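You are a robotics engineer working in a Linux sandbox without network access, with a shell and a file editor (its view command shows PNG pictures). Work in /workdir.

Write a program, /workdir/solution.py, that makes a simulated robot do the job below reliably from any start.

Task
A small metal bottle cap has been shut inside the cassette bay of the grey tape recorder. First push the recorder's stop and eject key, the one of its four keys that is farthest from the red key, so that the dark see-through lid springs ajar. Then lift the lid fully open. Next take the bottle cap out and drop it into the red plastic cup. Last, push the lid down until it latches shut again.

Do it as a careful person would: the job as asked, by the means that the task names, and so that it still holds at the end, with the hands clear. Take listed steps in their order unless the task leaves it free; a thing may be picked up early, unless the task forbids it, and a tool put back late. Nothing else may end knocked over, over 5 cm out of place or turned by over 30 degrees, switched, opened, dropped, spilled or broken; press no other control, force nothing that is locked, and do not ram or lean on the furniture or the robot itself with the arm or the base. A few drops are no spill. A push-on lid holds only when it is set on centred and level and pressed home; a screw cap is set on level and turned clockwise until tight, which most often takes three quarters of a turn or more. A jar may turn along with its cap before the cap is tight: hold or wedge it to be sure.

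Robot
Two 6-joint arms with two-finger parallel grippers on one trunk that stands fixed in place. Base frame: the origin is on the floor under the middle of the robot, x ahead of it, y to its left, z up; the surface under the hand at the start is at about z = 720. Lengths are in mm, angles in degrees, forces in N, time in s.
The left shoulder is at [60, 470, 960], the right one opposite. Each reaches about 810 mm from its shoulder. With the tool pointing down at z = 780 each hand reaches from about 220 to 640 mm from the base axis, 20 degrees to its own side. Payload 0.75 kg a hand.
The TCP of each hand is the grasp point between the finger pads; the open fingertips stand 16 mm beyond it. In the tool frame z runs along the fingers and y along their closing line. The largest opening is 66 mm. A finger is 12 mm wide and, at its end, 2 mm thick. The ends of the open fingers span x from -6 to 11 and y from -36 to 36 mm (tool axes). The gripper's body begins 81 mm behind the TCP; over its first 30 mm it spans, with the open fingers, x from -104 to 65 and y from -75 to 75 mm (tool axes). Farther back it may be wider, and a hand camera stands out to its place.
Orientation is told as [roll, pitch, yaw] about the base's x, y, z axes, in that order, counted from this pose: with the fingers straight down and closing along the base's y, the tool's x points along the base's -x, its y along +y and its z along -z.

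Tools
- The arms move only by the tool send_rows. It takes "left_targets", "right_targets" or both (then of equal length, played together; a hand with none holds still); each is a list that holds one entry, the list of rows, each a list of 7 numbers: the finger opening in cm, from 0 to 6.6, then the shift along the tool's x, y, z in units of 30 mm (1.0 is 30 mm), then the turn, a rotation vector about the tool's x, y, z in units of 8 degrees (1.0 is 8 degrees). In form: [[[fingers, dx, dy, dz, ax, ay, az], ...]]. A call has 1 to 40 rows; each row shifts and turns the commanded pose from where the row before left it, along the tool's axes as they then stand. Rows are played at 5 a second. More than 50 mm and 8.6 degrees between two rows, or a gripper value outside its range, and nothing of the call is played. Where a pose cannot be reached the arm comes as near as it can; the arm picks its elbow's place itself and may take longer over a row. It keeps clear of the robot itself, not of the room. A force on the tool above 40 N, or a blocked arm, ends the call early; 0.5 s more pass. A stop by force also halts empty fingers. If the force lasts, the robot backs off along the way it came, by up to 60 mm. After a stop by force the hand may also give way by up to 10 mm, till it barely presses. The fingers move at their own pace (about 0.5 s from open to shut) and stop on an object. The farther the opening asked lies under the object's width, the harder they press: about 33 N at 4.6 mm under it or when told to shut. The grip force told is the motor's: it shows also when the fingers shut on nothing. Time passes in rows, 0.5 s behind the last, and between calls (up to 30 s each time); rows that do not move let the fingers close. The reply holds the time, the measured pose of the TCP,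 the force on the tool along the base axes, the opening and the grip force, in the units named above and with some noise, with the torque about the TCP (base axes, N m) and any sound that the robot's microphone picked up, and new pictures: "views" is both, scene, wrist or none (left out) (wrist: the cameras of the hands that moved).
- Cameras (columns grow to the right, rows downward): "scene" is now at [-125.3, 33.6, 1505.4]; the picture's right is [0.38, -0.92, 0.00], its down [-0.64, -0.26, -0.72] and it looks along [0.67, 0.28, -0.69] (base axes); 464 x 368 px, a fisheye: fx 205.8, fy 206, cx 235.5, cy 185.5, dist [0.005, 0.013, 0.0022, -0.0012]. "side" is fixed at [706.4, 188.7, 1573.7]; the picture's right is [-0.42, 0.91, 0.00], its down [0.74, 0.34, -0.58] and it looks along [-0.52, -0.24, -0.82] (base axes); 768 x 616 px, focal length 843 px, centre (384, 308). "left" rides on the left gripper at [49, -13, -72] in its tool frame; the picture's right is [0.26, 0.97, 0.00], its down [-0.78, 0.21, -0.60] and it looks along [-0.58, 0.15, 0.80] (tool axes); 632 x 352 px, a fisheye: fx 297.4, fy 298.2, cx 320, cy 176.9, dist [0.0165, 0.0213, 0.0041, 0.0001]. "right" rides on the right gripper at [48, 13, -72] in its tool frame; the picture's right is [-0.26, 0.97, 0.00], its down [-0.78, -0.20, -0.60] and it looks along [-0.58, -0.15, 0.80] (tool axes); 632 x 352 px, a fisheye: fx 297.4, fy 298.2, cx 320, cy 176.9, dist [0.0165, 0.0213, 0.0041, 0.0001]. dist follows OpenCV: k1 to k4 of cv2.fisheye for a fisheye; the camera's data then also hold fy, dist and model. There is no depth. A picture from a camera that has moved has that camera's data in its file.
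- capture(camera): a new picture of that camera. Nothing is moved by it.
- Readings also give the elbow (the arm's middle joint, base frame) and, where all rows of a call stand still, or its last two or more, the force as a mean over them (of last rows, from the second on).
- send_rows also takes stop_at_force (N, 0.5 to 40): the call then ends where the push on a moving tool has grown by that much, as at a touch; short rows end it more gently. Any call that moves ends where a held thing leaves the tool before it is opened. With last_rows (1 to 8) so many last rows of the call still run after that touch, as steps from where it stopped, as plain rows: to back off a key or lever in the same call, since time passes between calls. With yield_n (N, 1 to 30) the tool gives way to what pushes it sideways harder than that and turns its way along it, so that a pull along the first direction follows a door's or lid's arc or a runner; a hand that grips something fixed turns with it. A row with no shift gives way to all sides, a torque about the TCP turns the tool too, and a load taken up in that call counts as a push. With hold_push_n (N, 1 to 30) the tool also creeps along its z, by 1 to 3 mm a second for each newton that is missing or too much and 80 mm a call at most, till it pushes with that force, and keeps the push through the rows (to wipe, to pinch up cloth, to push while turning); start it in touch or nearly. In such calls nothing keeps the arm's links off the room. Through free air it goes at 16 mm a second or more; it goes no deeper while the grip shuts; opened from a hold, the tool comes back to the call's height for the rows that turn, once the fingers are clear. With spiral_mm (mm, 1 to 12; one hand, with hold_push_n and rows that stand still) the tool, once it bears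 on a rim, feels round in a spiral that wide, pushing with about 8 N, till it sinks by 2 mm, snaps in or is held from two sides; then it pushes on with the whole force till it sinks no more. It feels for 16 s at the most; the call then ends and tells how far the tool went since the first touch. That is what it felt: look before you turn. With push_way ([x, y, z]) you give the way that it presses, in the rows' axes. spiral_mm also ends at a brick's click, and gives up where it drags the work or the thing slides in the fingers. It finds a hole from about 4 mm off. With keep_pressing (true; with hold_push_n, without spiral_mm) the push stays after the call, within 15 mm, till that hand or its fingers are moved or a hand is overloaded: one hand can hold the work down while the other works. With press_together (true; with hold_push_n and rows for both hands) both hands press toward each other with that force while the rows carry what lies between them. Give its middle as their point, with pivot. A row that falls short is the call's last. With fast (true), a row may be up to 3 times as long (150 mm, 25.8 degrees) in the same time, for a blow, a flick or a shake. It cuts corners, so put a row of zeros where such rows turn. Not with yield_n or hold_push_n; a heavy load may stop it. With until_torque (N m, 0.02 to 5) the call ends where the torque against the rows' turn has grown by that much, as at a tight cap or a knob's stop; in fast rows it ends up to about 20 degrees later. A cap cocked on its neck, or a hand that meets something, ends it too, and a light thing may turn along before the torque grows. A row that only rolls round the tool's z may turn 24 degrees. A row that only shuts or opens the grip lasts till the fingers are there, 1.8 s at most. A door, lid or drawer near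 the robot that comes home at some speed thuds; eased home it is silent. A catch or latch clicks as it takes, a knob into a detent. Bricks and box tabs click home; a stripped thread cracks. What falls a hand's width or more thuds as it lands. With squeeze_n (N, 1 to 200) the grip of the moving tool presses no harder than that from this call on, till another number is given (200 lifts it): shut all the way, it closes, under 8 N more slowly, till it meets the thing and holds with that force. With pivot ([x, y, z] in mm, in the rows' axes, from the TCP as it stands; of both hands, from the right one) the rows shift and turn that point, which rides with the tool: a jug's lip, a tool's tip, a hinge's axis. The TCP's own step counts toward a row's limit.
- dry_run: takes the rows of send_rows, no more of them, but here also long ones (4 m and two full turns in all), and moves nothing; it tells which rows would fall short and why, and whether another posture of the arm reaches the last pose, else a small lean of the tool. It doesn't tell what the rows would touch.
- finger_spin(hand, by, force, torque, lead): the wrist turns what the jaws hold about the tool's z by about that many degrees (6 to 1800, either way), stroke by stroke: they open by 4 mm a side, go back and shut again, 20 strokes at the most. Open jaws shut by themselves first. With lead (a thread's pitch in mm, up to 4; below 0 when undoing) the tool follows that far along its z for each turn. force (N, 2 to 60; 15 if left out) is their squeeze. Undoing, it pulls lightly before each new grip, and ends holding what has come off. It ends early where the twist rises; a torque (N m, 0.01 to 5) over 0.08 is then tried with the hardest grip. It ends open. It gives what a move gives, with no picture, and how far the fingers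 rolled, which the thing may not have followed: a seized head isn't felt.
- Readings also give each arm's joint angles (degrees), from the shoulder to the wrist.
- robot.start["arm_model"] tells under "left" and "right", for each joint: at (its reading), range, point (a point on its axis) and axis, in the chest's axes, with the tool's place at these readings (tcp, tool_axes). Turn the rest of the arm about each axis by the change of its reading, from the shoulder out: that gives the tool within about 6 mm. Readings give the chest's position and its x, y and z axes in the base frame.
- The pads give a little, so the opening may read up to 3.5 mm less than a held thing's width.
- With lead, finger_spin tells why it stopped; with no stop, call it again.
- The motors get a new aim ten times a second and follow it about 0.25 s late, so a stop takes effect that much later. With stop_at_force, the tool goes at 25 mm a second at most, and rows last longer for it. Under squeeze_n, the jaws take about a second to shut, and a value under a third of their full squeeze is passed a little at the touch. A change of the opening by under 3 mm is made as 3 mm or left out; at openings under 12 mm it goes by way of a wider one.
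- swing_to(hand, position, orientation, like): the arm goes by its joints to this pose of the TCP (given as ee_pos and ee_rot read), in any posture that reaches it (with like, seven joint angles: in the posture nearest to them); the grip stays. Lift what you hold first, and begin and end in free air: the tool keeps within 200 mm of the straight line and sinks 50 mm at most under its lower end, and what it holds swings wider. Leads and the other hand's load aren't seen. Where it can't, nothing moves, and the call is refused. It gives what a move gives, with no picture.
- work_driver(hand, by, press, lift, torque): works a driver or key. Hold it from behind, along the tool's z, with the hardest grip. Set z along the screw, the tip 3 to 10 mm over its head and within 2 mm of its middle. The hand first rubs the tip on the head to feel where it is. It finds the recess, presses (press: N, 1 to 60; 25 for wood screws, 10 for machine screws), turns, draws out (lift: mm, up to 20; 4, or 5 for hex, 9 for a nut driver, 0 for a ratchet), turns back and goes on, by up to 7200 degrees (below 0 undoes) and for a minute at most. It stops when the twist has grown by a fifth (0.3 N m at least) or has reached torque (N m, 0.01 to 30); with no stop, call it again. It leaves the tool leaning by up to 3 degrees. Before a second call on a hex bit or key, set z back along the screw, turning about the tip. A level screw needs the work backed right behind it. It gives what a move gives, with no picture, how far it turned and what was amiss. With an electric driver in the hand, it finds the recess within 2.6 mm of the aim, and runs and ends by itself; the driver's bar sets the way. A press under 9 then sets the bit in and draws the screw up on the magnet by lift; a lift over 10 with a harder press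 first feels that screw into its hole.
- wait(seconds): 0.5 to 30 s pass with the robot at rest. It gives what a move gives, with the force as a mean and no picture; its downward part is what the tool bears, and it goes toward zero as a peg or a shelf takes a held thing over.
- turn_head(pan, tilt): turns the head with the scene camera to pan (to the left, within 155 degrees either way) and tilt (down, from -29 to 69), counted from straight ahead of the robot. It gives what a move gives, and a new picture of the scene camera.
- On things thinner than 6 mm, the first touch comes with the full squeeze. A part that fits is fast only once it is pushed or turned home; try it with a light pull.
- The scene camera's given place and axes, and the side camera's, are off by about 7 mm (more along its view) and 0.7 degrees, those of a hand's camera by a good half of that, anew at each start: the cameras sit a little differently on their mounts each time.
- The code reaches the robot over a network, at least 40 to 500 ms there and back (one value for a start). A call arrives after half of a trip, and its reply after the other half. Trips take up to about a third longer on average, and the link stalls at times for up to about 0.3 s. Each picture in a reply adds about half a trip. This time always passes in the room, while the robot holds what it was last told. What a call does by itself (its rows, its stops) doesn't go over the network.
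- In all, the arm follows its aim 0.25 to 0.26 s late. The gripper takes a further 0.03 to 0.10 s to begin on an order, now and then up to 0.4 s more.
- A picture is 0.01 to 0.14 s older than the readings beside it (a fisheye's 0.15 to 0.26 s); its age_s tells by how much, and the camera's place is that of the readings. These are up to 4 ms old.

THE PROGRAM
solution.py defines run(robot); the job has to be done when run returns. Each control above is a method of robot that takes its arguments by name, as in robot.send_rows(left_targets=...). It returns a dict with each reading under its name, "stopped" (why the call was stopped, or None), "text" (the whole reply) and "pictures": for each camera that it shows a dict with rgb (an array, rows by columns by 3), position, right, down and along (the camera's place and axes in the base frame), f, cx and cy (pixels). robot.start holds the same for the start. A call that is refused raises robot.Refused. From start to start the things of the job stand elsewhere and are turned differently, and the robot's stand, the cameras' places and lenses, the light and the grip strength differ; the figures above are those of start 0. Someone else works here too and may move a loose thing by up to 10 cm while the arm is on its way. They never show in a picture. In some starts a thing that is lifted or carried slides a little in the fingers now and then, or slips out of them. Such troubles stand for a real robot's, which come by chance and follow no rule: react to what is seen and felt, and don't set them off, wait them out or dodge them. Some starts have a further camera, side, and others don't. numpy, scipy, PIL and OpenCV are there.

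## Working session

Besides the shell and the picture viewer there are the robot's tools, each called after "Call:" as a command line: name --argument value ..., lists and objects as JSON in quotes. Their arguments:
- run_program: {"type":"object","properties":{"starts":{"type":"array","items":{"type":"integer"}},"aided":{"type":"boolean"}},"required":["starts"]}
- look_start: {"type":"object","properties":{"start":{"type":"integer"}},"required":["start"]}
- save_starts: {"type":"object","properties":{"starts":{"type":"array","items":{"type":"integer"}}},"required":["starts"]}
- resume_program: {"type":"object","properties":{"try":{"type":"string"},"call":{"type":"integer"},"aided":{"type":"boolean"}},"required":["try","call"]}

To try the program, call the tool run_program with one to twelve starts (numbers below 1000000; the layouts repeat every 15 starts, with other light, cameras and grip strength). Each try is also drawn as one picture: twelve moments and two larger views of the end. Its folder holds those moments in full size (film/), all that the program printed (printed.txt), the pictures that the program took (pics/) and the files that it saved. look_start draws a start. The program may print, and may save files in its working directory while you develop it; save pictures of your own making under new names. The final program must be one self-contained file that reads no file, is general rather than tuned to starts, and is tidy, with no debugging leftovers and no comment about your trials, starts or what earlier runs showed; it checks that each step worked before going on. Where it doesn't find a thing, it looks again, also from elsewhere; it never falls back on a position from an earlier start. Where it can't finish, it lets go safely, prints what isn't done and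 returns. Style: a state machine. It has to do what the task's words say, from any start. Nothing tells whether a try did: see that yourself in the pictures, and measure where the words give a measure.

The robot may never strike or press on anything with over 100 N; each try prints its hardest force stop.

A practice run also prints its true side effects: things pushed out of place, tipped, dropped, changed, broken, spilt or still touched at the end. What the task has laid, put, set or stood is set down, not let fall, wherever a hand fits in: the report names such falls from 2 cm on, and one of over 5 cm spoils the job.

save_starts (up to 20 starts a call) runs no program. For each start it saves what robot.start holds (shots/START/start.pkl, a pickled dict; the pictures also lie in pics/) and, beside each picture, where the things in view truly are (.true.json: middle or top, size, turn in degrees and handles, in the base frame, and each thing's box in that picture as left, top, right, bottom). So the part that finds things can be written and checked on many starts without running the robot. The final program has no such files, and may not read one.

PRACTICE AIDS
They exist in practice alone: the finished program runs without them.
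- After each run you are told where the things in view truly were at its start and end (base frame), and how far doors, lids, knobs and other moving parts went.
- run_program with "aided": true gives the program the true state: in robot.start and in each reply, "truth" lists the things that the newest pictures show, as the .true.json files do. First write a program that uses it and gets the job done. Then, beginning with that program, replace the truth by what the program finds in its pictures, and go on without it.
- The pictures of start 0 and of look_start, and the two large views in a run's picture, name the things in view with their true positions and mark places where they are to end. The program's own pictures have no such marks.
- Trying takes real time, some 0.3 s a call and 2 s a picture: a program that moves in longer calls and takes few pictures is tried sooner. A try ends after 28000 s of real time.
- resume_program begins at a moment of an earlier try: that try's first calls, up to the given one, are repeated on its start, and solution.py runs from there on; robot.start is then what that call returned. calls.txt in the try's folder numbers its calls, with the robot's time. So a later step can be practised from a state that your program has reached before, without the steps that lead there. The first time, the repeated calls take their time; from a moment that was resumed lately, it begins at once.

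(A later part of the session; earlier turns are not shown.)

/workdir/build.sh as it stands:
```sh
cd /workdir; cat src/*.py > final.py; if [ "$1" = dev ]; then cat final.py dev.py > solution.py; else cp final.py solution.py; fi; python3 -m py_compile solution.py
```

```bash
cd /workdir && sh build.sh && wc -l solution.py && sed -n 1,420p solution.py
```

```text
1580 solution.py
"""Eject and open a tape recorder's lid, move the bottle cap from its bay into the red cup, and latch the lid.

The wrist camera fits an edge model of the recorder, which gives the recorder's place, the lid's angle and the
error in the hand's readings. Cap and cup are found by colour and outline. The state machine in Job picks each
step from what was last seen, so a step that fails, or a cap that slips, leads to a new look and a new attempt.
Lengths are in mm, angles in degrees, forces in N.
"""
import copy
import itertools
from collections import Counter
from dataclasses import dataclass, replace
from functools import lru_cache

import cv2
import numpy as np
from scipy.optimize import least_squares
from scipy.spatial.transform import Rotation

UP = np.array([0.0, 0.0, 1.0])
TOOL_DOWN = np.diag([-1.0, 1.0, -1.0])


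# ---------------------------------------------------------------- geometry

def turn(vector):
    """Rotation matrix of a rotation vector in degrees."""
    return Rotation.from_rotvec(vector, degrees=True).as_matrix()


def turn_vector(matrix):
    return Rotation.from_matrix(matrix).as_rotvec(degrees=True)


def heading(azimuth):
    return np.array([np.cos(np.radians(azimuth)), np.sin(np.radians(azimuth)), 0.0])


def azimuth_of(vector):
    return np.degrees(np.arctan2(vector[1], vector[0]))


def unit(vectors):
    return vectors / np.maximum(np.linalg.norm(vectors, axis=-1, keepdims=True), 1e-9)


class Pose:
    """A place and three axes; pose(points) maps its own coordinates outward."""

    def __init__(self, place=(0, 0, 0), axes=np.eye(3)):
        self.place, self.axes = np.array(place, float), np.array(axes, float)

    def __call__(self, points):
        return np.asarray(points, float) @ self.axes.T + self.place

    def __mul__(self, other):
        return Pose(self(other.place), self.axes @ other.axes)

    def inverse(self):
        return Pose(-self.place @ self.axes, self.axes.T)

    def shifted(self, shift):
        return Pose(self.place + shift, self.axes)

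    def way_to(self, other, step, turn_step):
        """Evenly spaced poses up to and including the other one."""
        shift, swing = other.place - self.place, turn_vector(self.axes.T @ other.axes)
        count = int(np.ceil(max(np.linalg.norm(shift) / step, np.linalg.norm(swing) / turn_step, 1e-6)))
        return [Pose(self.place + shift * k / count, self.axes @ turn(swing * k / count))
                for k in range(1, count + 1)]


def hand_at(tip, lean=0.0, toward=0.0, yaw=0.0):
    """TCP pose with the fingertips at tip and the fingers leaning toward an azimuth."""
    axes = turn(heading(toward - 90) * lean) @ turn(UP * yaw) @ TOOL_DOWN
    return Pose(np.asarray(tip, float) - 16 * axes[:, 2], axes)


# ---------------------------------------------------------------- pictures

class Picture:
    """A camera picture with its lens model and its edge maps."""
    DIRECTIONS = 12
    MARGIN = 64
    LENS_FIELD = 1.16

    def __init__(self, data):
        self.rgb = np.asarray(data["rgb"], np.uint8)
        axes = np.array([data["right"], data["down"], data["along"]], float).T
        self.pose = Pose(data["position"], Rotation.from_matrix(axes).as_matrix())
        self.focal = np.array([data["f"], data.get("fy", data["f"])], float)
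        self.centre = np.array([data["cx"], data["cy"]], float)
        self.dist = np.array(data["dist"], float) if data.get("model") == "fisheye" else None
        grid = np.stack(np.meshgrid(*map(np.arange, self.rgb.shape[1::-1])), -1)
        self.hidden = np.linalg.norm((grid - self.centre) / self.focal, axis=-1) > self.LENS_FIELD
        self.hidden &= self.dist is not None
        logs = np.log(self.rgb.astype(np.float32) + 25)
        red, green, blue = logs.transpose(2, 0, 1)
        planes = np.dstack([logs.mean(2), 1.5 * (red - blue), 1.5 * green - 0.75 * (red + blue)])
        self.planes = cv2.GaussianBlur(planes, (0, 0), 0.9)
        self.slopes = [cv2.Sobel(self.planes, cv2.CV_32F, 1 - k, k) / 8 for k in (0, 1)]
        self.maps = {}

    def bend(self, angle):
        square = angle * angle
        k = self.dist
        return 1 + square * (k[0] + square * (k[1] + square * (k[2] + square * k[3])))

    def pixels(self, points):
        """Pixels of points given in the camera's own axes."""
        radius = np.maximum(np.hypot(points[..., 0], points[..., 1]), 1e-9)
        angle = np.arctan2(radius, points[..., 2])
        spread = np.tan(np.minimum(angle, 1.5)) if self.dist is None else angle * self.bend(angle)
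        return points[..., :2] * (spread / radius)[..., None] * self.focal + self.centre

    def rays(self, pixels):
        """Unit rays of pixels, in the camera's own axes."""
        flat = (np.asarray(pixels, float) - self.centre) / self.focal
        spread = np.linalg.norm(flat, axis=-1, keepdims=True)
        angle = np.arctan(spread)
        if self.dist is not None:
            for _ in range(10):
                angle = spread / self.bend(angle)
        return np.concatenate([unit(flat) * np.sin(angle), np.cos(angle)], -1)

    def shows(self, pixels, hidden=None):
        hidden = self.hidden if hidden is None else hidden
        height, width = hidden.shape
        column, row = np.moveaxis(np.round(pixels).astype(int), -1, 0)
        inside = (column > 2) & (column < width - 3) & (row > 2) & (row < height - 3)
        return inside & ~hidden[row.clip(0, height - 1), column.clip(0, width - 1)]

    @staticmethod
    def sample(image, pixels):
        pixels = pixels.astype(np.float32)
        return cv2.remap(image, pixels[..., 0], pixels[..., 1], cv2.INTER_LINEAR)

    @staticmethod
    def edge_strength(slope_x, slope_y, normal_x, normal_y):
        across = np.linalg.norm(slope_x * normal_x + slope_y * normal_y, axis=-1)
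        along = np.linalg.norm(slope_x * normal_y - slope_y * normal_x, axis=-1)
        return np.maximum(across - 1.5 * along, 0)

    def edge_map(self, index):
        """Padded map of how much more each place looks like an edge of one direction than its surroundings."""
        if index not in self.maps:
            angle = np.pi * index / self.DIRECTIONS
            edge = self.edge_strength(*self.slopes, np.float32(np.cos(angle)), np.float32(np.sin(angle)))
            edge = cv2.GaussianBlur(edge / (edge + 0.03), (0, 0), 1.3)
            edge = (edge - cv2.blur(edge, (21, 21))) * ~self.hidden
            self.maps[index] = np.pad(edge, self.MARGIN)
        return self.maps[index]

    def shift_scores(self, pixels, normals, reach):
        """Summed edge evidence for every whole-pixel shift of the given edge points."""
        total = np.zeros((2 * reach + 1,) * 2, np.float32)
        bins = np.round(np.arctan2(normals[:, 1], normals[:, 0]) / np.pi * self.DIRECTIONS).astype(int)
        corners = np.round(pixels).astype(int) + self.MARGIN - reach
        for (column, row), index in zip(corners, bins % self.DIRECTIONS):
            window = self.edge_map(index)[max(row, 0):row + len(total), max(column, 0):column + len(total)]
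            if window.shape == total.shape:
                total += window
        return total

    def nearest_edges(self, pixels, normals, spread):
        """Offset along each normal to the likeliest edge, and the weight of that edge."""
        offsets = np.arange(-2.5 * spread - 1, 2.5 * spread + 1.01, 0.25)
        probes = pixels[:, None] + normals[:, None] * offsets[:, None]
        edge = self.edge_strength(*(self.sample(slope, probes) for slope in self.slopes),
                                  normals[:, None, :1], normals[:, None, 1:])
        peak = (edge >= np.roll(edge, 1, 1)) & (edge > np.roll(edge, -1, 1))
        peak[:, [0, -1]] = False
        weight = peak * edge / (edge + 0.03) * np.exp(-0.5 * (offsets / spread) ** 2)
        return offsets[weight.argmax(1)], weight.max(1)


# ---------------------------------------------------------------- edge fitting

@dataclass
class Fit:
    values: np.ndarray
    covariance: np.ndarray
    seen: int = 0
    quality: float = 0.0
    merit: float = -np.inf


class EdgeFitter:
    """Fits the values of a model to the edges in a picture, given a Gaussian prior.

    The function edges maps values to edge points and their directions, in the camera's axes;
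    the function visible tells which of those points the camera can see.
    """

    def __init__(self, picture, edges, guess, covariance, visible=lambda values: True):
        self.picture, self.edges, self.visible = picture, edges, visible
        self.guess, self.covariance = np.array(guess, float), covariance
        self.stiffness = np.linalg.inv(covariance)

    def pixels(self, values):
        return self.picture.pixels(self.edges(values)[0])

    def outline(self, values, clip=True):
        points, directions = self.edges(values)
        pixels = self.picture.pixels(points)
        tangents = unit(self.picture.pixels(points + 0.5 * directions) - pixels)
        used = self.visible(values) & (self.picture.shows(pixels) if clip else points[:, 2] > 0)
        return used, pixels[used], tangents[used] @ [[0, 1], [-1, 0]]

    def motion(self, values, used):
        """How the used pixels move with each value."""
        base = self.pixels(values)[used]
        return np.stack([(self.pixels(values + step)[used] - base) / 0.01
                         for step in 0.01 * np.eye(len(values))], -1)

    def candidates(self, count, draws):
        """Best values among draws from the prior, each slid over the picture as a whole."""
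        used, pixels, normals = self.outline(self.guess)
        if used.sum() < 12:
            return []
        slide = self.motion(self.guess, used).mean(0)
        scatter = slide @ self.covariance @ slide.T
        gain = self.covariance @ slide.T @ np.linalg.inv(scatter)
        reach = int(np.clip(3.5 * np.sqrt(scatter.diagonal().max()), 5, 50))
        shifts = np.stack(np.meshgrid(*[np.arange(-reach, reach + 1)] * 2), -1)
        unlikely = np.einsum("...i,ij,...j", shifts, np.linalg.inv(scatter), shifts)
        steps = np.random.default_rng(0).multivariate_normal(0 * self.guess, self.covariance, draws)
        steps[0] = 0
        found = []
        for step in steps - steps @ slide.T @ gain.T:
            used, pixels, normals = self.outline(self.guess + step, clip=False)
            scores = self.picture.shift_scores(pixels[::2], normals[::2], reach) - 0.1 * unlikely
            best = np.unravel_index(scores.argmax(), scores.shape)
            found.append((scores[best], self.guess + step + gain @ shifts[best]))
        return [values for _, values in sorted(found, key=lambda item: -item[0])[:count]]

    def refine(self, values):
        values = np.array(values)
        for spread in (4, 3, 3, 2, 2, 1.5, 1.5, 1.2, 1.2):
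            used, pixels, normals = self.outline(values)
            if used.sum() < 12:
                return Fit(self.guess, self.covariance)
            offsets, weights = self.picture.nearest_edges(pixels, normals, spread)
            slope = np.einsum("ij,ijk->ik", normals, self.motion(values, used))
            weighted = slope.T * weights * 0.3 / spread ** 2
            covariance = np.linalg.inv(weighted @ slope + self.stiffness)
            values += covariance @ (weighted @ offsets + self.stiffness @ (self.guess - values))
        strain = (values - self.guess) @ self.stiffness @ (values - self.guess)
        return Fit(values, covariance, used.sum(), weights.mean(), (weights - 0.2).sum() - 0.4 * strain)

    def solve(self, count=6, draws=60):
        fits = [self.refine(values) for values in [self.guess] + self.candidates(count, draws)]
        return max(fits, key=lambda fit: fit.merit)


def line_points(lines, spacing):
    """Points along straight lines, and the direction at each."""
    points, directions = [], []
    for start, end in np.array(lines, float):
        count = max(2, int(np.linalg.norm(end - start) / spacing))
        points.append(start + (end - start) * np.linspace(0, 1, count + 2)[1:-1, None])
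        directions.append(np.tile(unit(end - start), (count, 1)))
    return np.vstack(points), np.vstack(directions)


def box_lines(low, high):
    """The edges of a box that are long enough to be seen."""
    corners = np.unique([[(low, high)[k >> axis & 1][axis] for axis in range(3)] for k in range(8)], axis=0)
    return [(a, b) for a, b in itertools.combinations(corners, 2)
            if np.count_nonzero(a - b) == 1 and np.abs(a - b).sum() > 12]


def box_hides(low, high, points, eye):
    way = eye - points + 1e-9
    near, far = (np.add(low, 0.3) - points) / way, (np.subtract(high, 0.3) - points) / way
    enter, leave = np.minimum(near, far).max(1), np.maximum(near, far).min(1)
    return (enter < leave) & (leave > 0) & (enter < 1)


# ---------------------------------------------------------------- shapes

class Fingers:
    """The fingers in the tool's axes, with the middle of their tips at x = 0."""
    CAMERA_SHIFT = np.array([-4.7, 0.0, 0.0])
    LINES = [((-4.8, -0.4, 15.8), (-20.6, 3.7, -30)), ((-4.8, -0.4, 15.8), (4.8, -0.4, 16)),
             ((4.8, 0.9, 16), (10, 12, -10))]
    PARTS = [[(-5, -0.5, 16), (5, -0.5, 16), (5, 1, 16), (-28, 4, -50), (-21, 20.5, -30),
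              (14, 4, -30), (14, 20.5, -30)],
             [(13, 3, -28), (13, 21, -28), (23, 4, -41), (23, 23, -41), (24, 4, -52), (24, 23, -52),
              (-33, 4, -58), (-33, 23, -58), (-25, 4, -75), (15, 4, -75), (15, 23, -75)]]
    HELD = [(-16, -8, 10), (-16, 8, 10), (0, -17, 14), (0, 17, 14), (18, -9, 20), (18, 9, 20)]
    BODY = [((-25, -76, -99), (15, 76, -73)), ((41, -26, -93), (64, 26, -70)), ((-112, -26, -125), (-25, 26, -88)),
            ((-35, -35, -230), (35, 35, -99))]

    @staticmethod
    def opened(points, opening, side):
        return (np.asarray(points, float) + [0, opening / 2, 0]) * [1, side, 1]

    @classmethod
    def tips(cls, opening):
        return np.vstack([cls.opened(cls.PARTS[0][:3], opening, side) for side in (-1, 1)])

    @classmethod
    def edges(cls, opening):
        return line_points(np.vstack([cls.opened(cls.LINES, opening, side) for side in (-1, 1)]), 1.5)

    @classmethod
    def mask(cls, picture, mount, opening, holding):
        """The part of a picture that the fingers and what they hold cover."""
        mask = np.zeros(picture.hidden.shape, np.uint8)
        parts = [cls.opened(part, opening, side) for part in cls.PARTS for side in (-1, 1)]
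        for part in parts + [cls.HELD] * holding:
            points = line_points(list(itertools.combinations(part, 2)), 2)[0]
            pixels = picture.pixels(mount.inverse()(points)).astype(np.int32)
            cv2.fillConvexPoly(mask, cv2.convexHull(pixels), 1)
        return cv2.dilate(mask, cv2.getStructuringElement(cv2.MORPH_ELLIPSE, (15, 15))) > 0


class Recorder:
    """The recorder about the middle of its top: x toward the keys, y from the red key to the eject key."""
    HEIGHT = 52.0
    CASE = (-124.5, -74.5, -16.7), (124.5, 74.5, 0)
    KEYS = [((79, y - 11.4, 0), (105.5, y + 11.4, 9)) for y in (-51, -17, 17, 51)]
    DISPLAY = (-58.8, 8, 0), (-42.2, 63.7, 0)
    BAY = (-22, -63.5, 0), (58.5, 63.5, 0)
    PLATE = (0, -70.4, -0.5), (84.5, 70.4, 1.5)
    TAB = (81, -19.6, 1.5), (87.5, 19.6, 14)
    EJECT_KEY = np.array([92.0, 51.0, 9.0])
    BAY_FLOOR = -18.0
    ROOMY_SPOT = (33, 0, BAY_FLOOR)
    SOLIDS = [((-124.5, -74.5, -52), (124.5, 74.5, -22)),
              ((58.5, -74.5, -52), (124.5, 74.5, 0)), ((52, -63.5, -52), (60, 63.5, -8)),
              ((-124.5, -74.5, -52), (-22, 74.5, 0)), ((-24, -63.5, -52), (-16, 63.5, -13)),
              ((-24, 63.5, -52), (60, 74.5, 0)), ((-24, -74.5, -52), (60, -63.5, 0)),
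              *(((x, y, -52), (x + 17, y + 13, -5)) for x in (-23, 42) for y in (-64.5, 51.5)),
              ((12.8, 18.8, -30), (17.2, 23.2, -8)), ((12.8, -23.2, -30), (17.2, -18.8, -8))]

    def __init__(self):
        def outline(boxes, spacing):
            return line_points([line for box in boxes for line in box_lines(*box)], spacing)
        self.body = [outline([self.CASE], 5), outline(self.KEYS, 3.5), outline([self.DISPLAY], 4),
                     outline([self.BAY], 4)]
        self.lid = [outline([self.PLATE], 6), outline([self.TAB], 3.5)]
        parts = [len(points) for points, _ in self.body + self.lid]
        self.in_bay = np.repeat([False, False, False, True, False, False], parts)
        self.on_lid = np.repeat([False, False, False, False, True, True], parts)
        self.points, self.directions = (np.vstack(column) for column in zip(*self.body + self.lid))

    @staticmethod
    def lid_pose(angle):
        return Pose([-20, 0, 2], turn([0, -angle, 0]))

    def edges(self, angle):
        lid, moves = self.lid_pose(angle), self.on_lid[:, None]
        return (np.where(moves, lid(self.points), self.points),
                np.where(moves, self.directions @ lid.axes.T, self.directions))

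    def visible(self, angle, eye):
        points, to_lid = self.edges(angle)[0], self.lid_pose(angle).inverse()
        hidden = [box_hides(*box, points, eye) for box in [self.CASE] + self.KEYS]
        hidden += [box_hides(*box, to_lid(points), to_lid(eye)) for box in (self.PLATE, self.TAB)]
        return ~np.any(hidden, 0) & ~(self.in_bay & (angle < 45))


# ---------------------------------------------------------------- the arm

class OutOfReach(Exception):
    pass


class Arm:
    """Moves one hand through poses as the motors read them, leading each joint by its friction."""
    JOINTS = [0, 1, 3, 4, 5, 6]
    EASY_ELBOW = 52.0

    def __init__(self, robot, side):
        self.robot, self.side, self.reply = robot, side, robot.start
        model, chest = robot.start["arm_model"][side], np.array(robot.start["chest position"])
        self.zero = np.array(model["at"])[self.JOINTS]
        self.limits = np.array(model["range"])[self.JOINTS]
        self.limits[2, 0] += 14
        self.pivots = np.array(model["point"])[self.JOINTS] + chest
        self.joint_axes = unit(np.array(model["axis"])[self.JOINTS])
        self.tool = Pose(model["tcp"] + chest, Rotation.from_matrix(np.transpose(model["tool_axes"])).as_matrix())
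        self.shoulder = self.pivots[1]
        self.span = np.linalg.norm(np.diff(self.pivots[[1, 2, 4]], axis=0), axis=1).sum()
        self.camera = self.pose.inverse() * Picture(robot.start["pictures"][side]).pose
        self.mirror = np.array([1, 1 if side == "right" else -1, 1])
        self.command, self.opening = self.pose, 66.0
        self.sense, self.bias = np.zeros(6), np.zeros(6)
        self.heard = ""

    def read(self, name):
        return self.reply[f"{self.side}_{name}"]

    @property
    def pose(self):
        axes = Rotation.from_euler("xyz", self.read("ee_rot"), degrees=True).as_matrix() @ TOOL_DOWN
        return Pose(self.read("ee_pos"), axes)

    @property
    def width(self):
        return self.read("gripper_width")

    @property
    def holding(self):
        return self.opening == 0 and self.width > 15 and "left the tool" not in str(self.reply.get("stopped"))

    @property
    def angles(self):
        angles = np.array(self.read("joint angles"))[self.JOINTS]
        return self.solve(self.pose, angles, margin=-np.inf)

    def forward(self, angles):
        """Tool pose and Jacobian (per degree) at the given joint angles."""
        link, pivots, axes = Pose(), [], []
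        swings = turn(self.joint_axes * (angles - self.zero)[:, None])
        for pivot, axis, swing in zip(self.pivots, self.joint_axes, swings):
            pivots.append(link(pivot))
            axes.append(link.axes @ axis)
            link = link * Pose(pivot - swing @ pivot, swing)
```

```bash
cd /workdir && sed -n 420,800p solution.py
```

```text
            link = link * Pose(pivot - swing @ pivot, swing)
        tool = link * self.tool
        return tool, np.vstack([np.radians(np.cross(axes, tool.place - pivots)).T, np.transpose(axes)])

    def solve(self, pose, angles=None, margin=1.0):
        """Joint angles of a pose that stay a margin within their limits."""
        if angles is None:
            waist = azimuth_of(pose([0, 0, -200]) - self.shoulder)
            spin = (waist - azimuth_of(pose.axes[:, 1]) + 270) % 360 - 180
            angles = [waist * self.mirror[1], 35, 70, 0, 70, spin * self.mirror[1]]
        angles = np.array(angles, float)
        for _ in range(40):
            tool, jacobian = self.forward(angles)
            miss = np.r_[pose.place - tool.place, turn_vector(pose.axes @ tool.axes.T)]
            if np.abs(miss).max() < 0.02:
                break
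            step = np.linalg.solve(jacobian.T @ jacobian + 1e-3 * np.eye(6), jacobian.T @ miss)
            angles += step * min(1, 12 / np.abs(step).max())
        spare = np.minimum(angles - self.limits[:, 0], self.limits[:, 1] - angles).min()
        if (spare if np.abs(miss).max() < 0.5 else -180) < margin:
            raise OutOfReach
        return angles

    def toward(self, place):
        return azimuth_of(place - self.shoulder)

    def elbow(self, *poses):
        """The least bend of the elbow at these poses; zero if one is out of reach."""
        if any(np.linalg.norm(pose([0, 0, -200]) - self.shoulder) > self.span for pose in poses):
            return 0
        try:
            return min(self.solve(pose, margin=4)[2] for pose in poses)
        except OutOfReach:
            return 0

    def lead(self, angles):
        """How far each joint must be told to go beyond its aim, against sag and friction."""
        stretch = np.linalg.norm((self.forward(angles)[0]([0, 0, -200]) - self.shoulder)[:2])
        sag = np.array([0, -stretch / 315, -0.2, 0.1, 0, 0])
        friction = np.array([0.15, stretch / 415, 0.38, 0.15, 0.28, 0.2])
        return sag + self.bias + self.sense * friction

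    def send(self, poses, hold=0, **options):
        rows = []
        for pose in poses:
            for part in self.command.way_to(pose, 45, 8):
                step = self.command.inverse() * part
                rows.append([*step.place / 30, *turn_vector(step.axes) / 8])
                self.command = part
        rows = [[self.opening / 10] + [float(value) for value in row] for row in rows + [[0] * 6] * hold]
        self.heard = ""
        for first in range(0, len(rows), 40):
            self.reply = self.robot.send_rows(**{f"{self.side}_targets": [rows[first:first + 40]]}, **options)
            self.heard += str(self.reply.get("heard") or "")
            if self.reply["stopped"] or any("out of reach" in key for key in self.reply):
                self.command = self.forward(self.angles + self.lead(self.angles))[0]
                return False
        return True

    def follow(self, path, free=True, hold=1):
        """Go through joint angles; in free air, learn from where the arm comes to rest."""
        last, poses = self.angles, []
        for angles in path:
            moved = np.abs(angles - last) > 0.08
            self.sense = np.where(moved, np.sign(angles - last), self.sense)
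            last = np.where(moved, angles, last)
            poses.append(self.forward(angles + self.lead(angles))[0])
        done = self.send(poses, hold)
        if done and free:
            self.bias = np.clip(self.bias + 0.6 * (path[-1] - self.angles), -0.6, 0.6)
        return done

    def move(self, *poses, step=20.0, free=True, hold=1):
        """Go in straight lines, step mm to a row."""
        last, path = self.pose, [self.angles]
        for pose in poses:
            for part in last.way_to(pose, step, min(6.0, step / 2)):
                path.append(self.solve(part, path[-1]))
            last = pose
        return self.follow(path[1:], free, hold)

    def joint_path(self, *poses):
        """Joint angles that run evenly from pose to pose, for long ways and turns."""
        path = [self.angles]
        for last, pose in zip((self.pose,) + poses, poses):
            end = self.solve(pose)
            count = max(np.abs(end - path[-1]).max() / 6, np.linalg.norm(pose.place - last.place) / 25, 1)
            path.extend(np.linspace(path[-1], end, int(count) + 1)[1:])
        return path[1:]

    def settle(self):
        """Command the present pose outright, so that the commanded pose is known exactly."""
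        pose = self.pose
        self.reply = self.robot.swing_to(hand=self.side, position=pose.place.tolist(),
                                         orientation=list(self.read("ee_rot")), like=list(self.read("joint angles")))
        self.command = self.pose if self.reply["stopped"] else pose

    def grip(self, opening, squeeze=None):
        self.opening = opening
        self.send([], hold=7 if squeeze else 4, **({"squeeze_n": squeeze} if squeeze else {}))


# ---------------------------------------------------------------- what is known of the scene

def circle(radius, height, count=48):
    angles = np.linspace(0, 2 * np.pi, count, endpoint=False)
    return np.c_[radius * np.cos(angles), radius * np.sin(angles), np.full(count, height)]


def redness(rgb):
    red, green, blue = np.moveaxis(rgb.astype(np.float32), -1, 0)
    return (red - green - 0.5 * np.abs(green - blue)) / (red + green + blue + 30)


def greenness(rgb):
    red, green, blue = np.moveaxis(rgb.astype(np.float32), -1, 0)
    return (green - np.maximum(red, blue)) / (red + green + blue + 20)


def yellowness(rgb):
    red, green, blue = np.moveaxis(rgb.astype(np.float32), -1, 0)
    return (np.minimum(red, green) - blue) / 255


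def coolness(rgb):
    red, green, blue = np.moveaxis(np.log(rgb.astype(np.float32) + 25), -1, 0)
    return np.minimum((green + blue) / 2 - red, green - np.median(green) + 0.3)


def paleness(rgb):
    return rgb.min(-1) / 255


@dataclass
class Round:
    """A round thing that stands upright within some tilt, and whose colour lies above one of the thresholds."""
    foot_radius: float
    top_radius: float
    height: float
    tilt: float
    colour: object
    thresholds: tuple

    @property
    def hull(self):
        return np.vstack([circle(self.foot_radius, 0), circle(self.top_radius, self.height)])


CUP = Round(27.5, 36.5, 100, 0.2, redness, (0.16, 0.11, 0.24))
CAP = Round(15.5, 13.4, 6, 4, greenness, (0.10, 0.06))
UPTURNED_CAP_ON_WOOD = Round(13.4, 15.5, 6, 4, coolness, np.arange(-0.27, 0.02, 0.04))
UPTURNED_CAP = Round(13.4, 15.5, 6, 4, paleness, np.arange(0.2, 0.96, 0.06))
CAP_LINER = Round(12.5, 12.5, 1, 4, paleness, np.arange(0.5, 0.96, 0.06))
CAP_LOOKS = CAP, UPTURNED_CAP_ON_WOOD, UPTURNED_CAP, CAP_LINER
CAP_RIM = 15.7
BOTTLE_LID = Round(15.5, 15.5, 13, 0.2, yellowness, (0.3, 0.22, 0.15))
BOTTLE_RADIUS, BOTTLE_HEIGHT = 32.0, 216.0
CLUTTER_HEIGHT = 30.0


class World:
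    """Kalman estimate of the recorder, its lid and the error in the hand's readings."""
    PLACE, YAW, LID, SHIFT, TILT = slice(0, 3), 3, 4, slice(5, 8), slice(8, 11)
    TABLE = 720.0

    def __init__(self, robot, arm):
        self.robot, self.recorder = robot, Recorder()
        self.values = np.zeros(11)
        self.values[2] = self.TABLE + Recorder.HEIGHT
        self.covariance = np.diag(np.array([20, 20, 4, 6, 1, 6, 6, 6, 3, 3, 3.0]) ** 2)
        self.cup = self.bottle = self.picture = None
        self.use(arm)

    def use(self, arm):
        """See through this arm's camera from now on; nothing is known yet of its error."""
        self.arm, self.told, self.told_mount = arm, arm.pose, arm.camera
        self.mount, self.mount_quality = self.told_mount.shifted(Fingers.CAMERA_SHIFT), 0.5
        self.expect(range(5, 11), 0, [6, 6, 6, 3, 3, 3])

    @property
    def calibrated(self):
        return self.mount_quality > 0.68

    @property
    def table(self):
        return self.values[2] - Recorder.HEIGHT

    @property
    def lid(self):
        return self.values[self.LID]

    def with_lid(self, angle):
        """The same world as it would be with the lid at another angle."""
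        world = copy.copy(self)
        world.values = self.values.copy()
        world.values[self.LID] = angle
        return world

    def frame(self, values=None):
        values = self.values if values is None else values
        return Pose(values[self.PLACE], turn(UP * values[self.YAW]))

    def true_pose(self, told, values=None):
        values = self.values if values is None else values
        return Pose(told.place + values[self.SHIFT], turn(values[self.TILT]) @ told.axes)

    def told_pose(self, true):
        return Pose(true.place - self.values[self.SHIFT], turn(-self.values[self.TILT]) @ true.axes)

    def hand(self):
        return self.true_pose(self.arm.pose)

    def camera(self, values=None):
        return self.true_pose(self.told, values) * self.mount

    def loosen(self, index, spread):
        self.covariance[index, index] += np.square(spread)

    def expect(self, index, value, spread):
        """Forget what was known of some values, and take this instead."""
        self.covariance[index, :] = self.covariance[:, index] = 0
        self.values[index], self.covariance[index, index] = value, np.square(spread)

    def capture(self, mask=True):
        """Take a wrist picture; the hand's error may have drifted with the way gone since the last one."""
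        self.picture = Picture(self.robot.capture(camera=self.arm.side)["pictures"][self.arm.side])
        if mask:
            self.picture.hidden |= Fingers.mask(self.picture, self.mount, self.arm.width, self.arm.holding)
        told = self.picture.pose * self.told_mount.inverse()
        gone = self.told.inverse() * told
        way = min(np.linalg.norm(gone.place) + 2 * np.linalg.norm(turn_vector(gone.axes)), 300)
        self.loosen([5, 6, 7], 1.2 + way / 90)
        self.loosen([8, 9, 10], 0.4 + way / 200)
        self.loosen([0, 1, 3], 0.3)
        self.told = told

    def calibrate(self):
        """Find how the camera sits on the hand from the edges of the open fingers."""
        self.capture(mask=False)
        points, directions = Fingers.edges(self.arm.width)
        nominal = self.told_mount.shifted(Fingers.CAMERA_SHIFT)

        def mount(values):
            return Pose(nominal.place + values[:3], turn(values[3:]) @ nominal.axes)

        def edges(values):
            view = mount(values).inverse()
            return view(points), directions @ view.axes.T

        fit = EdgeFitter(self.picture, edges, np.zeros(6), np.diag([20, 16, 25, 0.16, 0.16, 0.16])).solve(20, 500)
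        if fit.quality > self.mount_quality:
            self.mount, self.mount_quality = mount(fit.values), fit.quality

    def fitter(self, values, covariance):
        def edges(values):
            points, directions = self.recorder.edges(values[self.LID])
            view = self.camera(values).inverse() * self.frame(values)
            return view(points), directions @ view.axes.T

        def visible(values):
            return self.recorder.visible(values[self.LID], self.frame(values).inverse()(self.camera(values).place))

        return EdgeFitter(self.picture, edges, values, covariance, visible)

    def believable(self, fit):
        """Enough edges match, and the red key, if in view, is the reddest of the keys."""
        if fit.seen < 30 or fit.quality < 0.42:
            return False
        view = self.camera(fit.values).inverse() * self.frame(fit.values)
        reds = []
        for low, high in Recorder.KEYS:
            pixels = self.picture.pixels(view(np.random.default_rng(0).uniform(low, high, (200, 3))))
            pixels = pixels[self.picture.shows(pixels)]
            colours = self.picture.sample(self.picture.rgb, pixels[None])[0] if len(pixels) > 120 else None
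            reds.append(np.nan if colours is None else np.percentile(redness(colours), 85))
        return not (reds[0] < 0.02 or any(red > 0.08 for red in reds[1:]))

    def adopt(self, fit):
        if not self.believable(fit):
            return False
        self.values, self.covariance = fit.values, fit.covariance
        return True

    def track(self):
        """Update from the latest picture; False if the recorder is not seen where it was."""
        return self.adopt(self.fitter(self.values, self.covariance).solve())

    def track_lid(self, angles, spread):
        """Update from the latest picture, trying the lid at several angles."""
        fits = []
        for angle in angles:
            self.expect(self.LID, angle, spread)
            fits.append(self.fitter(self.values, self.covariance).solve(3))
        return self.adopt(max(fits, key=lambda fit: fit.merit))

    def from_above(self, middle, reach, scale):
        """The latest picture as seen from straight above, true to scale at the height of the middle."""
        grid = np.stack(np.meshgrid(*[np.arange(-reach, reach + 1) * scale] * 2), -1)
        points = middle + np.dstack([grid, np.zeros(grid.shape[:2])])
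        pixels = self.picture.pixels(self.camera().inverse()(points))
        smooth = cv2.GaussianBlur(self.picture.rgb, (0, 0), 0.8)
        plan = Picture({"rgb": self.picture.sample(smooth, pixels), "position": middle, "f": 1, "cx": 0, "cy": 0,
                        "right": [1, 0, 0], "down": [0, 1, 0], "along": [0, 0, 1]})
        plan.hidden = cv2.dilate(np.uint8(~self.picture.shows(pixels)), np.ones((5, 5))) > 0
        return plan

    def search(self, reach=130, scale=2.5):
        """Look for the recorder anywhere in the latest picture, turned any way."""
        self.expect([2, 5, 6, 7], [self.TABLE + Recorder.HEIGHT, 0, 0, 0], 6)
        camera = self.camera()
        ray = camera.axes @ self.picture.rays(self.picture.centre * [1, 0.6])
        middle = camera.place + ray * (self.values[2] - camera.place[2]) / ray[2]
        plan = self.from_above(middle, reach, scale)
        points, directions = self.recorder.edges(self.lid)
        flat = (self.recorder.visible(self.lid, np.array([100, 0, 1e4])) & (np.abs(points[:, 2] - 4) < 6)
                & (np.abs(directions[:, 2]) < 0.5))
        hints = []
        for yaw in range(-180, 180, 5):
            spin = turn(UP * yaw)[:2].T
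            scores = plan.shift_scores(points[flat] @ spin / scale + reach,
                                       np.cross(directions[flat], UP) @ spin, reach)
            row, column = np.unravel_index(scores.argmax(), scores.shape)
            hints.append((scores.max(), *middle[:2] + (np.array([column, row]) - reach) * scale, yaw))
        fits = []
        for _, *hint in sorted(hints, reverse=True)[:6]:
            self.expect([0, 1, self.YAW], hint, [8, 8, 3])
            fits.append(self.fitter(self.values, self.covariance).solve(3))
        fits = [fit for fit in fits if fit.seen > 150 and self.believable(fit)]
        return bool(fits) and self.adopt(max(fits, key=lambda fit: fit.merit))

    def in_view(self, points):
        """The share of these points that the latest picture shows."""
        return self.picture.shows(self.picture.pixels(self.camera().inverse()(points))).mean()

    def region(self, points):
        """The part of the latest picture that the hull of these points covers and the fingers leave free."""
        outline = cv2.convexHull(np.int32(np.round(self.picture.pixels(self.camera().inverse()(points)))))
        covered = cv2.fillConvexPoly(np.zeros(self.picture.hidden.shape, np.uint8), outline, 1)
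        return (covered > 0) & ~self.picture.hidden

    def blobs(self, thing, allowed, together):
        """Outlines of the patches of the thing's colour, and if asked of all of them together."""
        colour = thing.colour(cv2.GaussianBlur(self.picture.rgb, (0, 0), 0.8))
        for threshold in thing.thresholds:
            mask = cv2.morphologyEx(np.uint8((colour > threshold) & allowed), cv2.MORPH_CLOSE, np.ones((5, 5)))
            contours = cv2.findContours(mask, cv2.RETR_LIST, cv2.CHAIN_APPROX_NONE)[0]
            contours = [contour for contour in contours if cv2.contourArea(contour, oriented=True) < -60]
            yield from (contour[:, 0].astype(float) for contour in contours)
            if together and len(contours) > 1:
                yield np.vstack(contours)[:, 0].astype(float)

    def fit_round(self, thing, normals, extent, guess, spread):
        """Foot, outline and misfit of a thing that reaches this far along each normal in the picture."""
        view, hull = self.camera().inverse(), thing.hull - UP * thing.height / 2

        def outline(values):
            return self.picture.pixels(view(hull @ turn([*values[3:], 0]).T + values[:3] + UP * thing.height / 2))

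        def misfit(values):
            level = guess[2] + thing.foot_radius * np.sin(np.radians(np.hypot(*values[3:])))
            return np.r_[((outline(values) @ normals.T).max(0) - extent) / 2, (values[2] - level) / spread,
                         values[3:] / thing.tilt]

        fit = least_squares(misfit, [*guess, 0, 0], loss="soft_l1", max_nfev=30)
        likely = abs(fit.fun[-3]) < 3 and np.hypot(*fit.fun[-2:]) < 7
        return fit.x[:3], outline(fit.x), 2 * np.percentile(np.abs(fit.fun[:-3]), 80) if likely else np.inf

    def find_round(self, thing, level, spread, near=None):
        """Feet of all blobs in the latest picture that have the thing's shape and size, the best first."""
        picture, camera, hull = self.picture, self.camera(), thing.hull
        normals, found = circle(1, 0, 36)[:, :2], []
        allowed = ~picture.hidden if near is None else self.region(hull * [1.8, 1.8, 1] + near)
        free = cv2.erode(np.uint8(np.pad(allowed, 1)), np.ones((7, 7)))[1:-1, 1:-1] > 0
        for pixels in self.blobs(thing, allowed, near is not None):
            extremes = pixels[(pixels @ normals.T).argmax(0)]
            clear = free[tuple(extremes[:, ::-1].astype(int).T)]
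            ray = camera.axes @ picture.rays(extremes.mean(0))
            if clear.sum() < (22 if near is None else 10) or ray[2] > -0.2:
                continue
            guess = camera.place + ray * (level + thing.height / 2 - camera.place[2]) / ray[2] - UP * thing.height / 2
            size = np.ptp(picture.pixels(camera.inverse()(hull + guess)), axis=0).mean()
```

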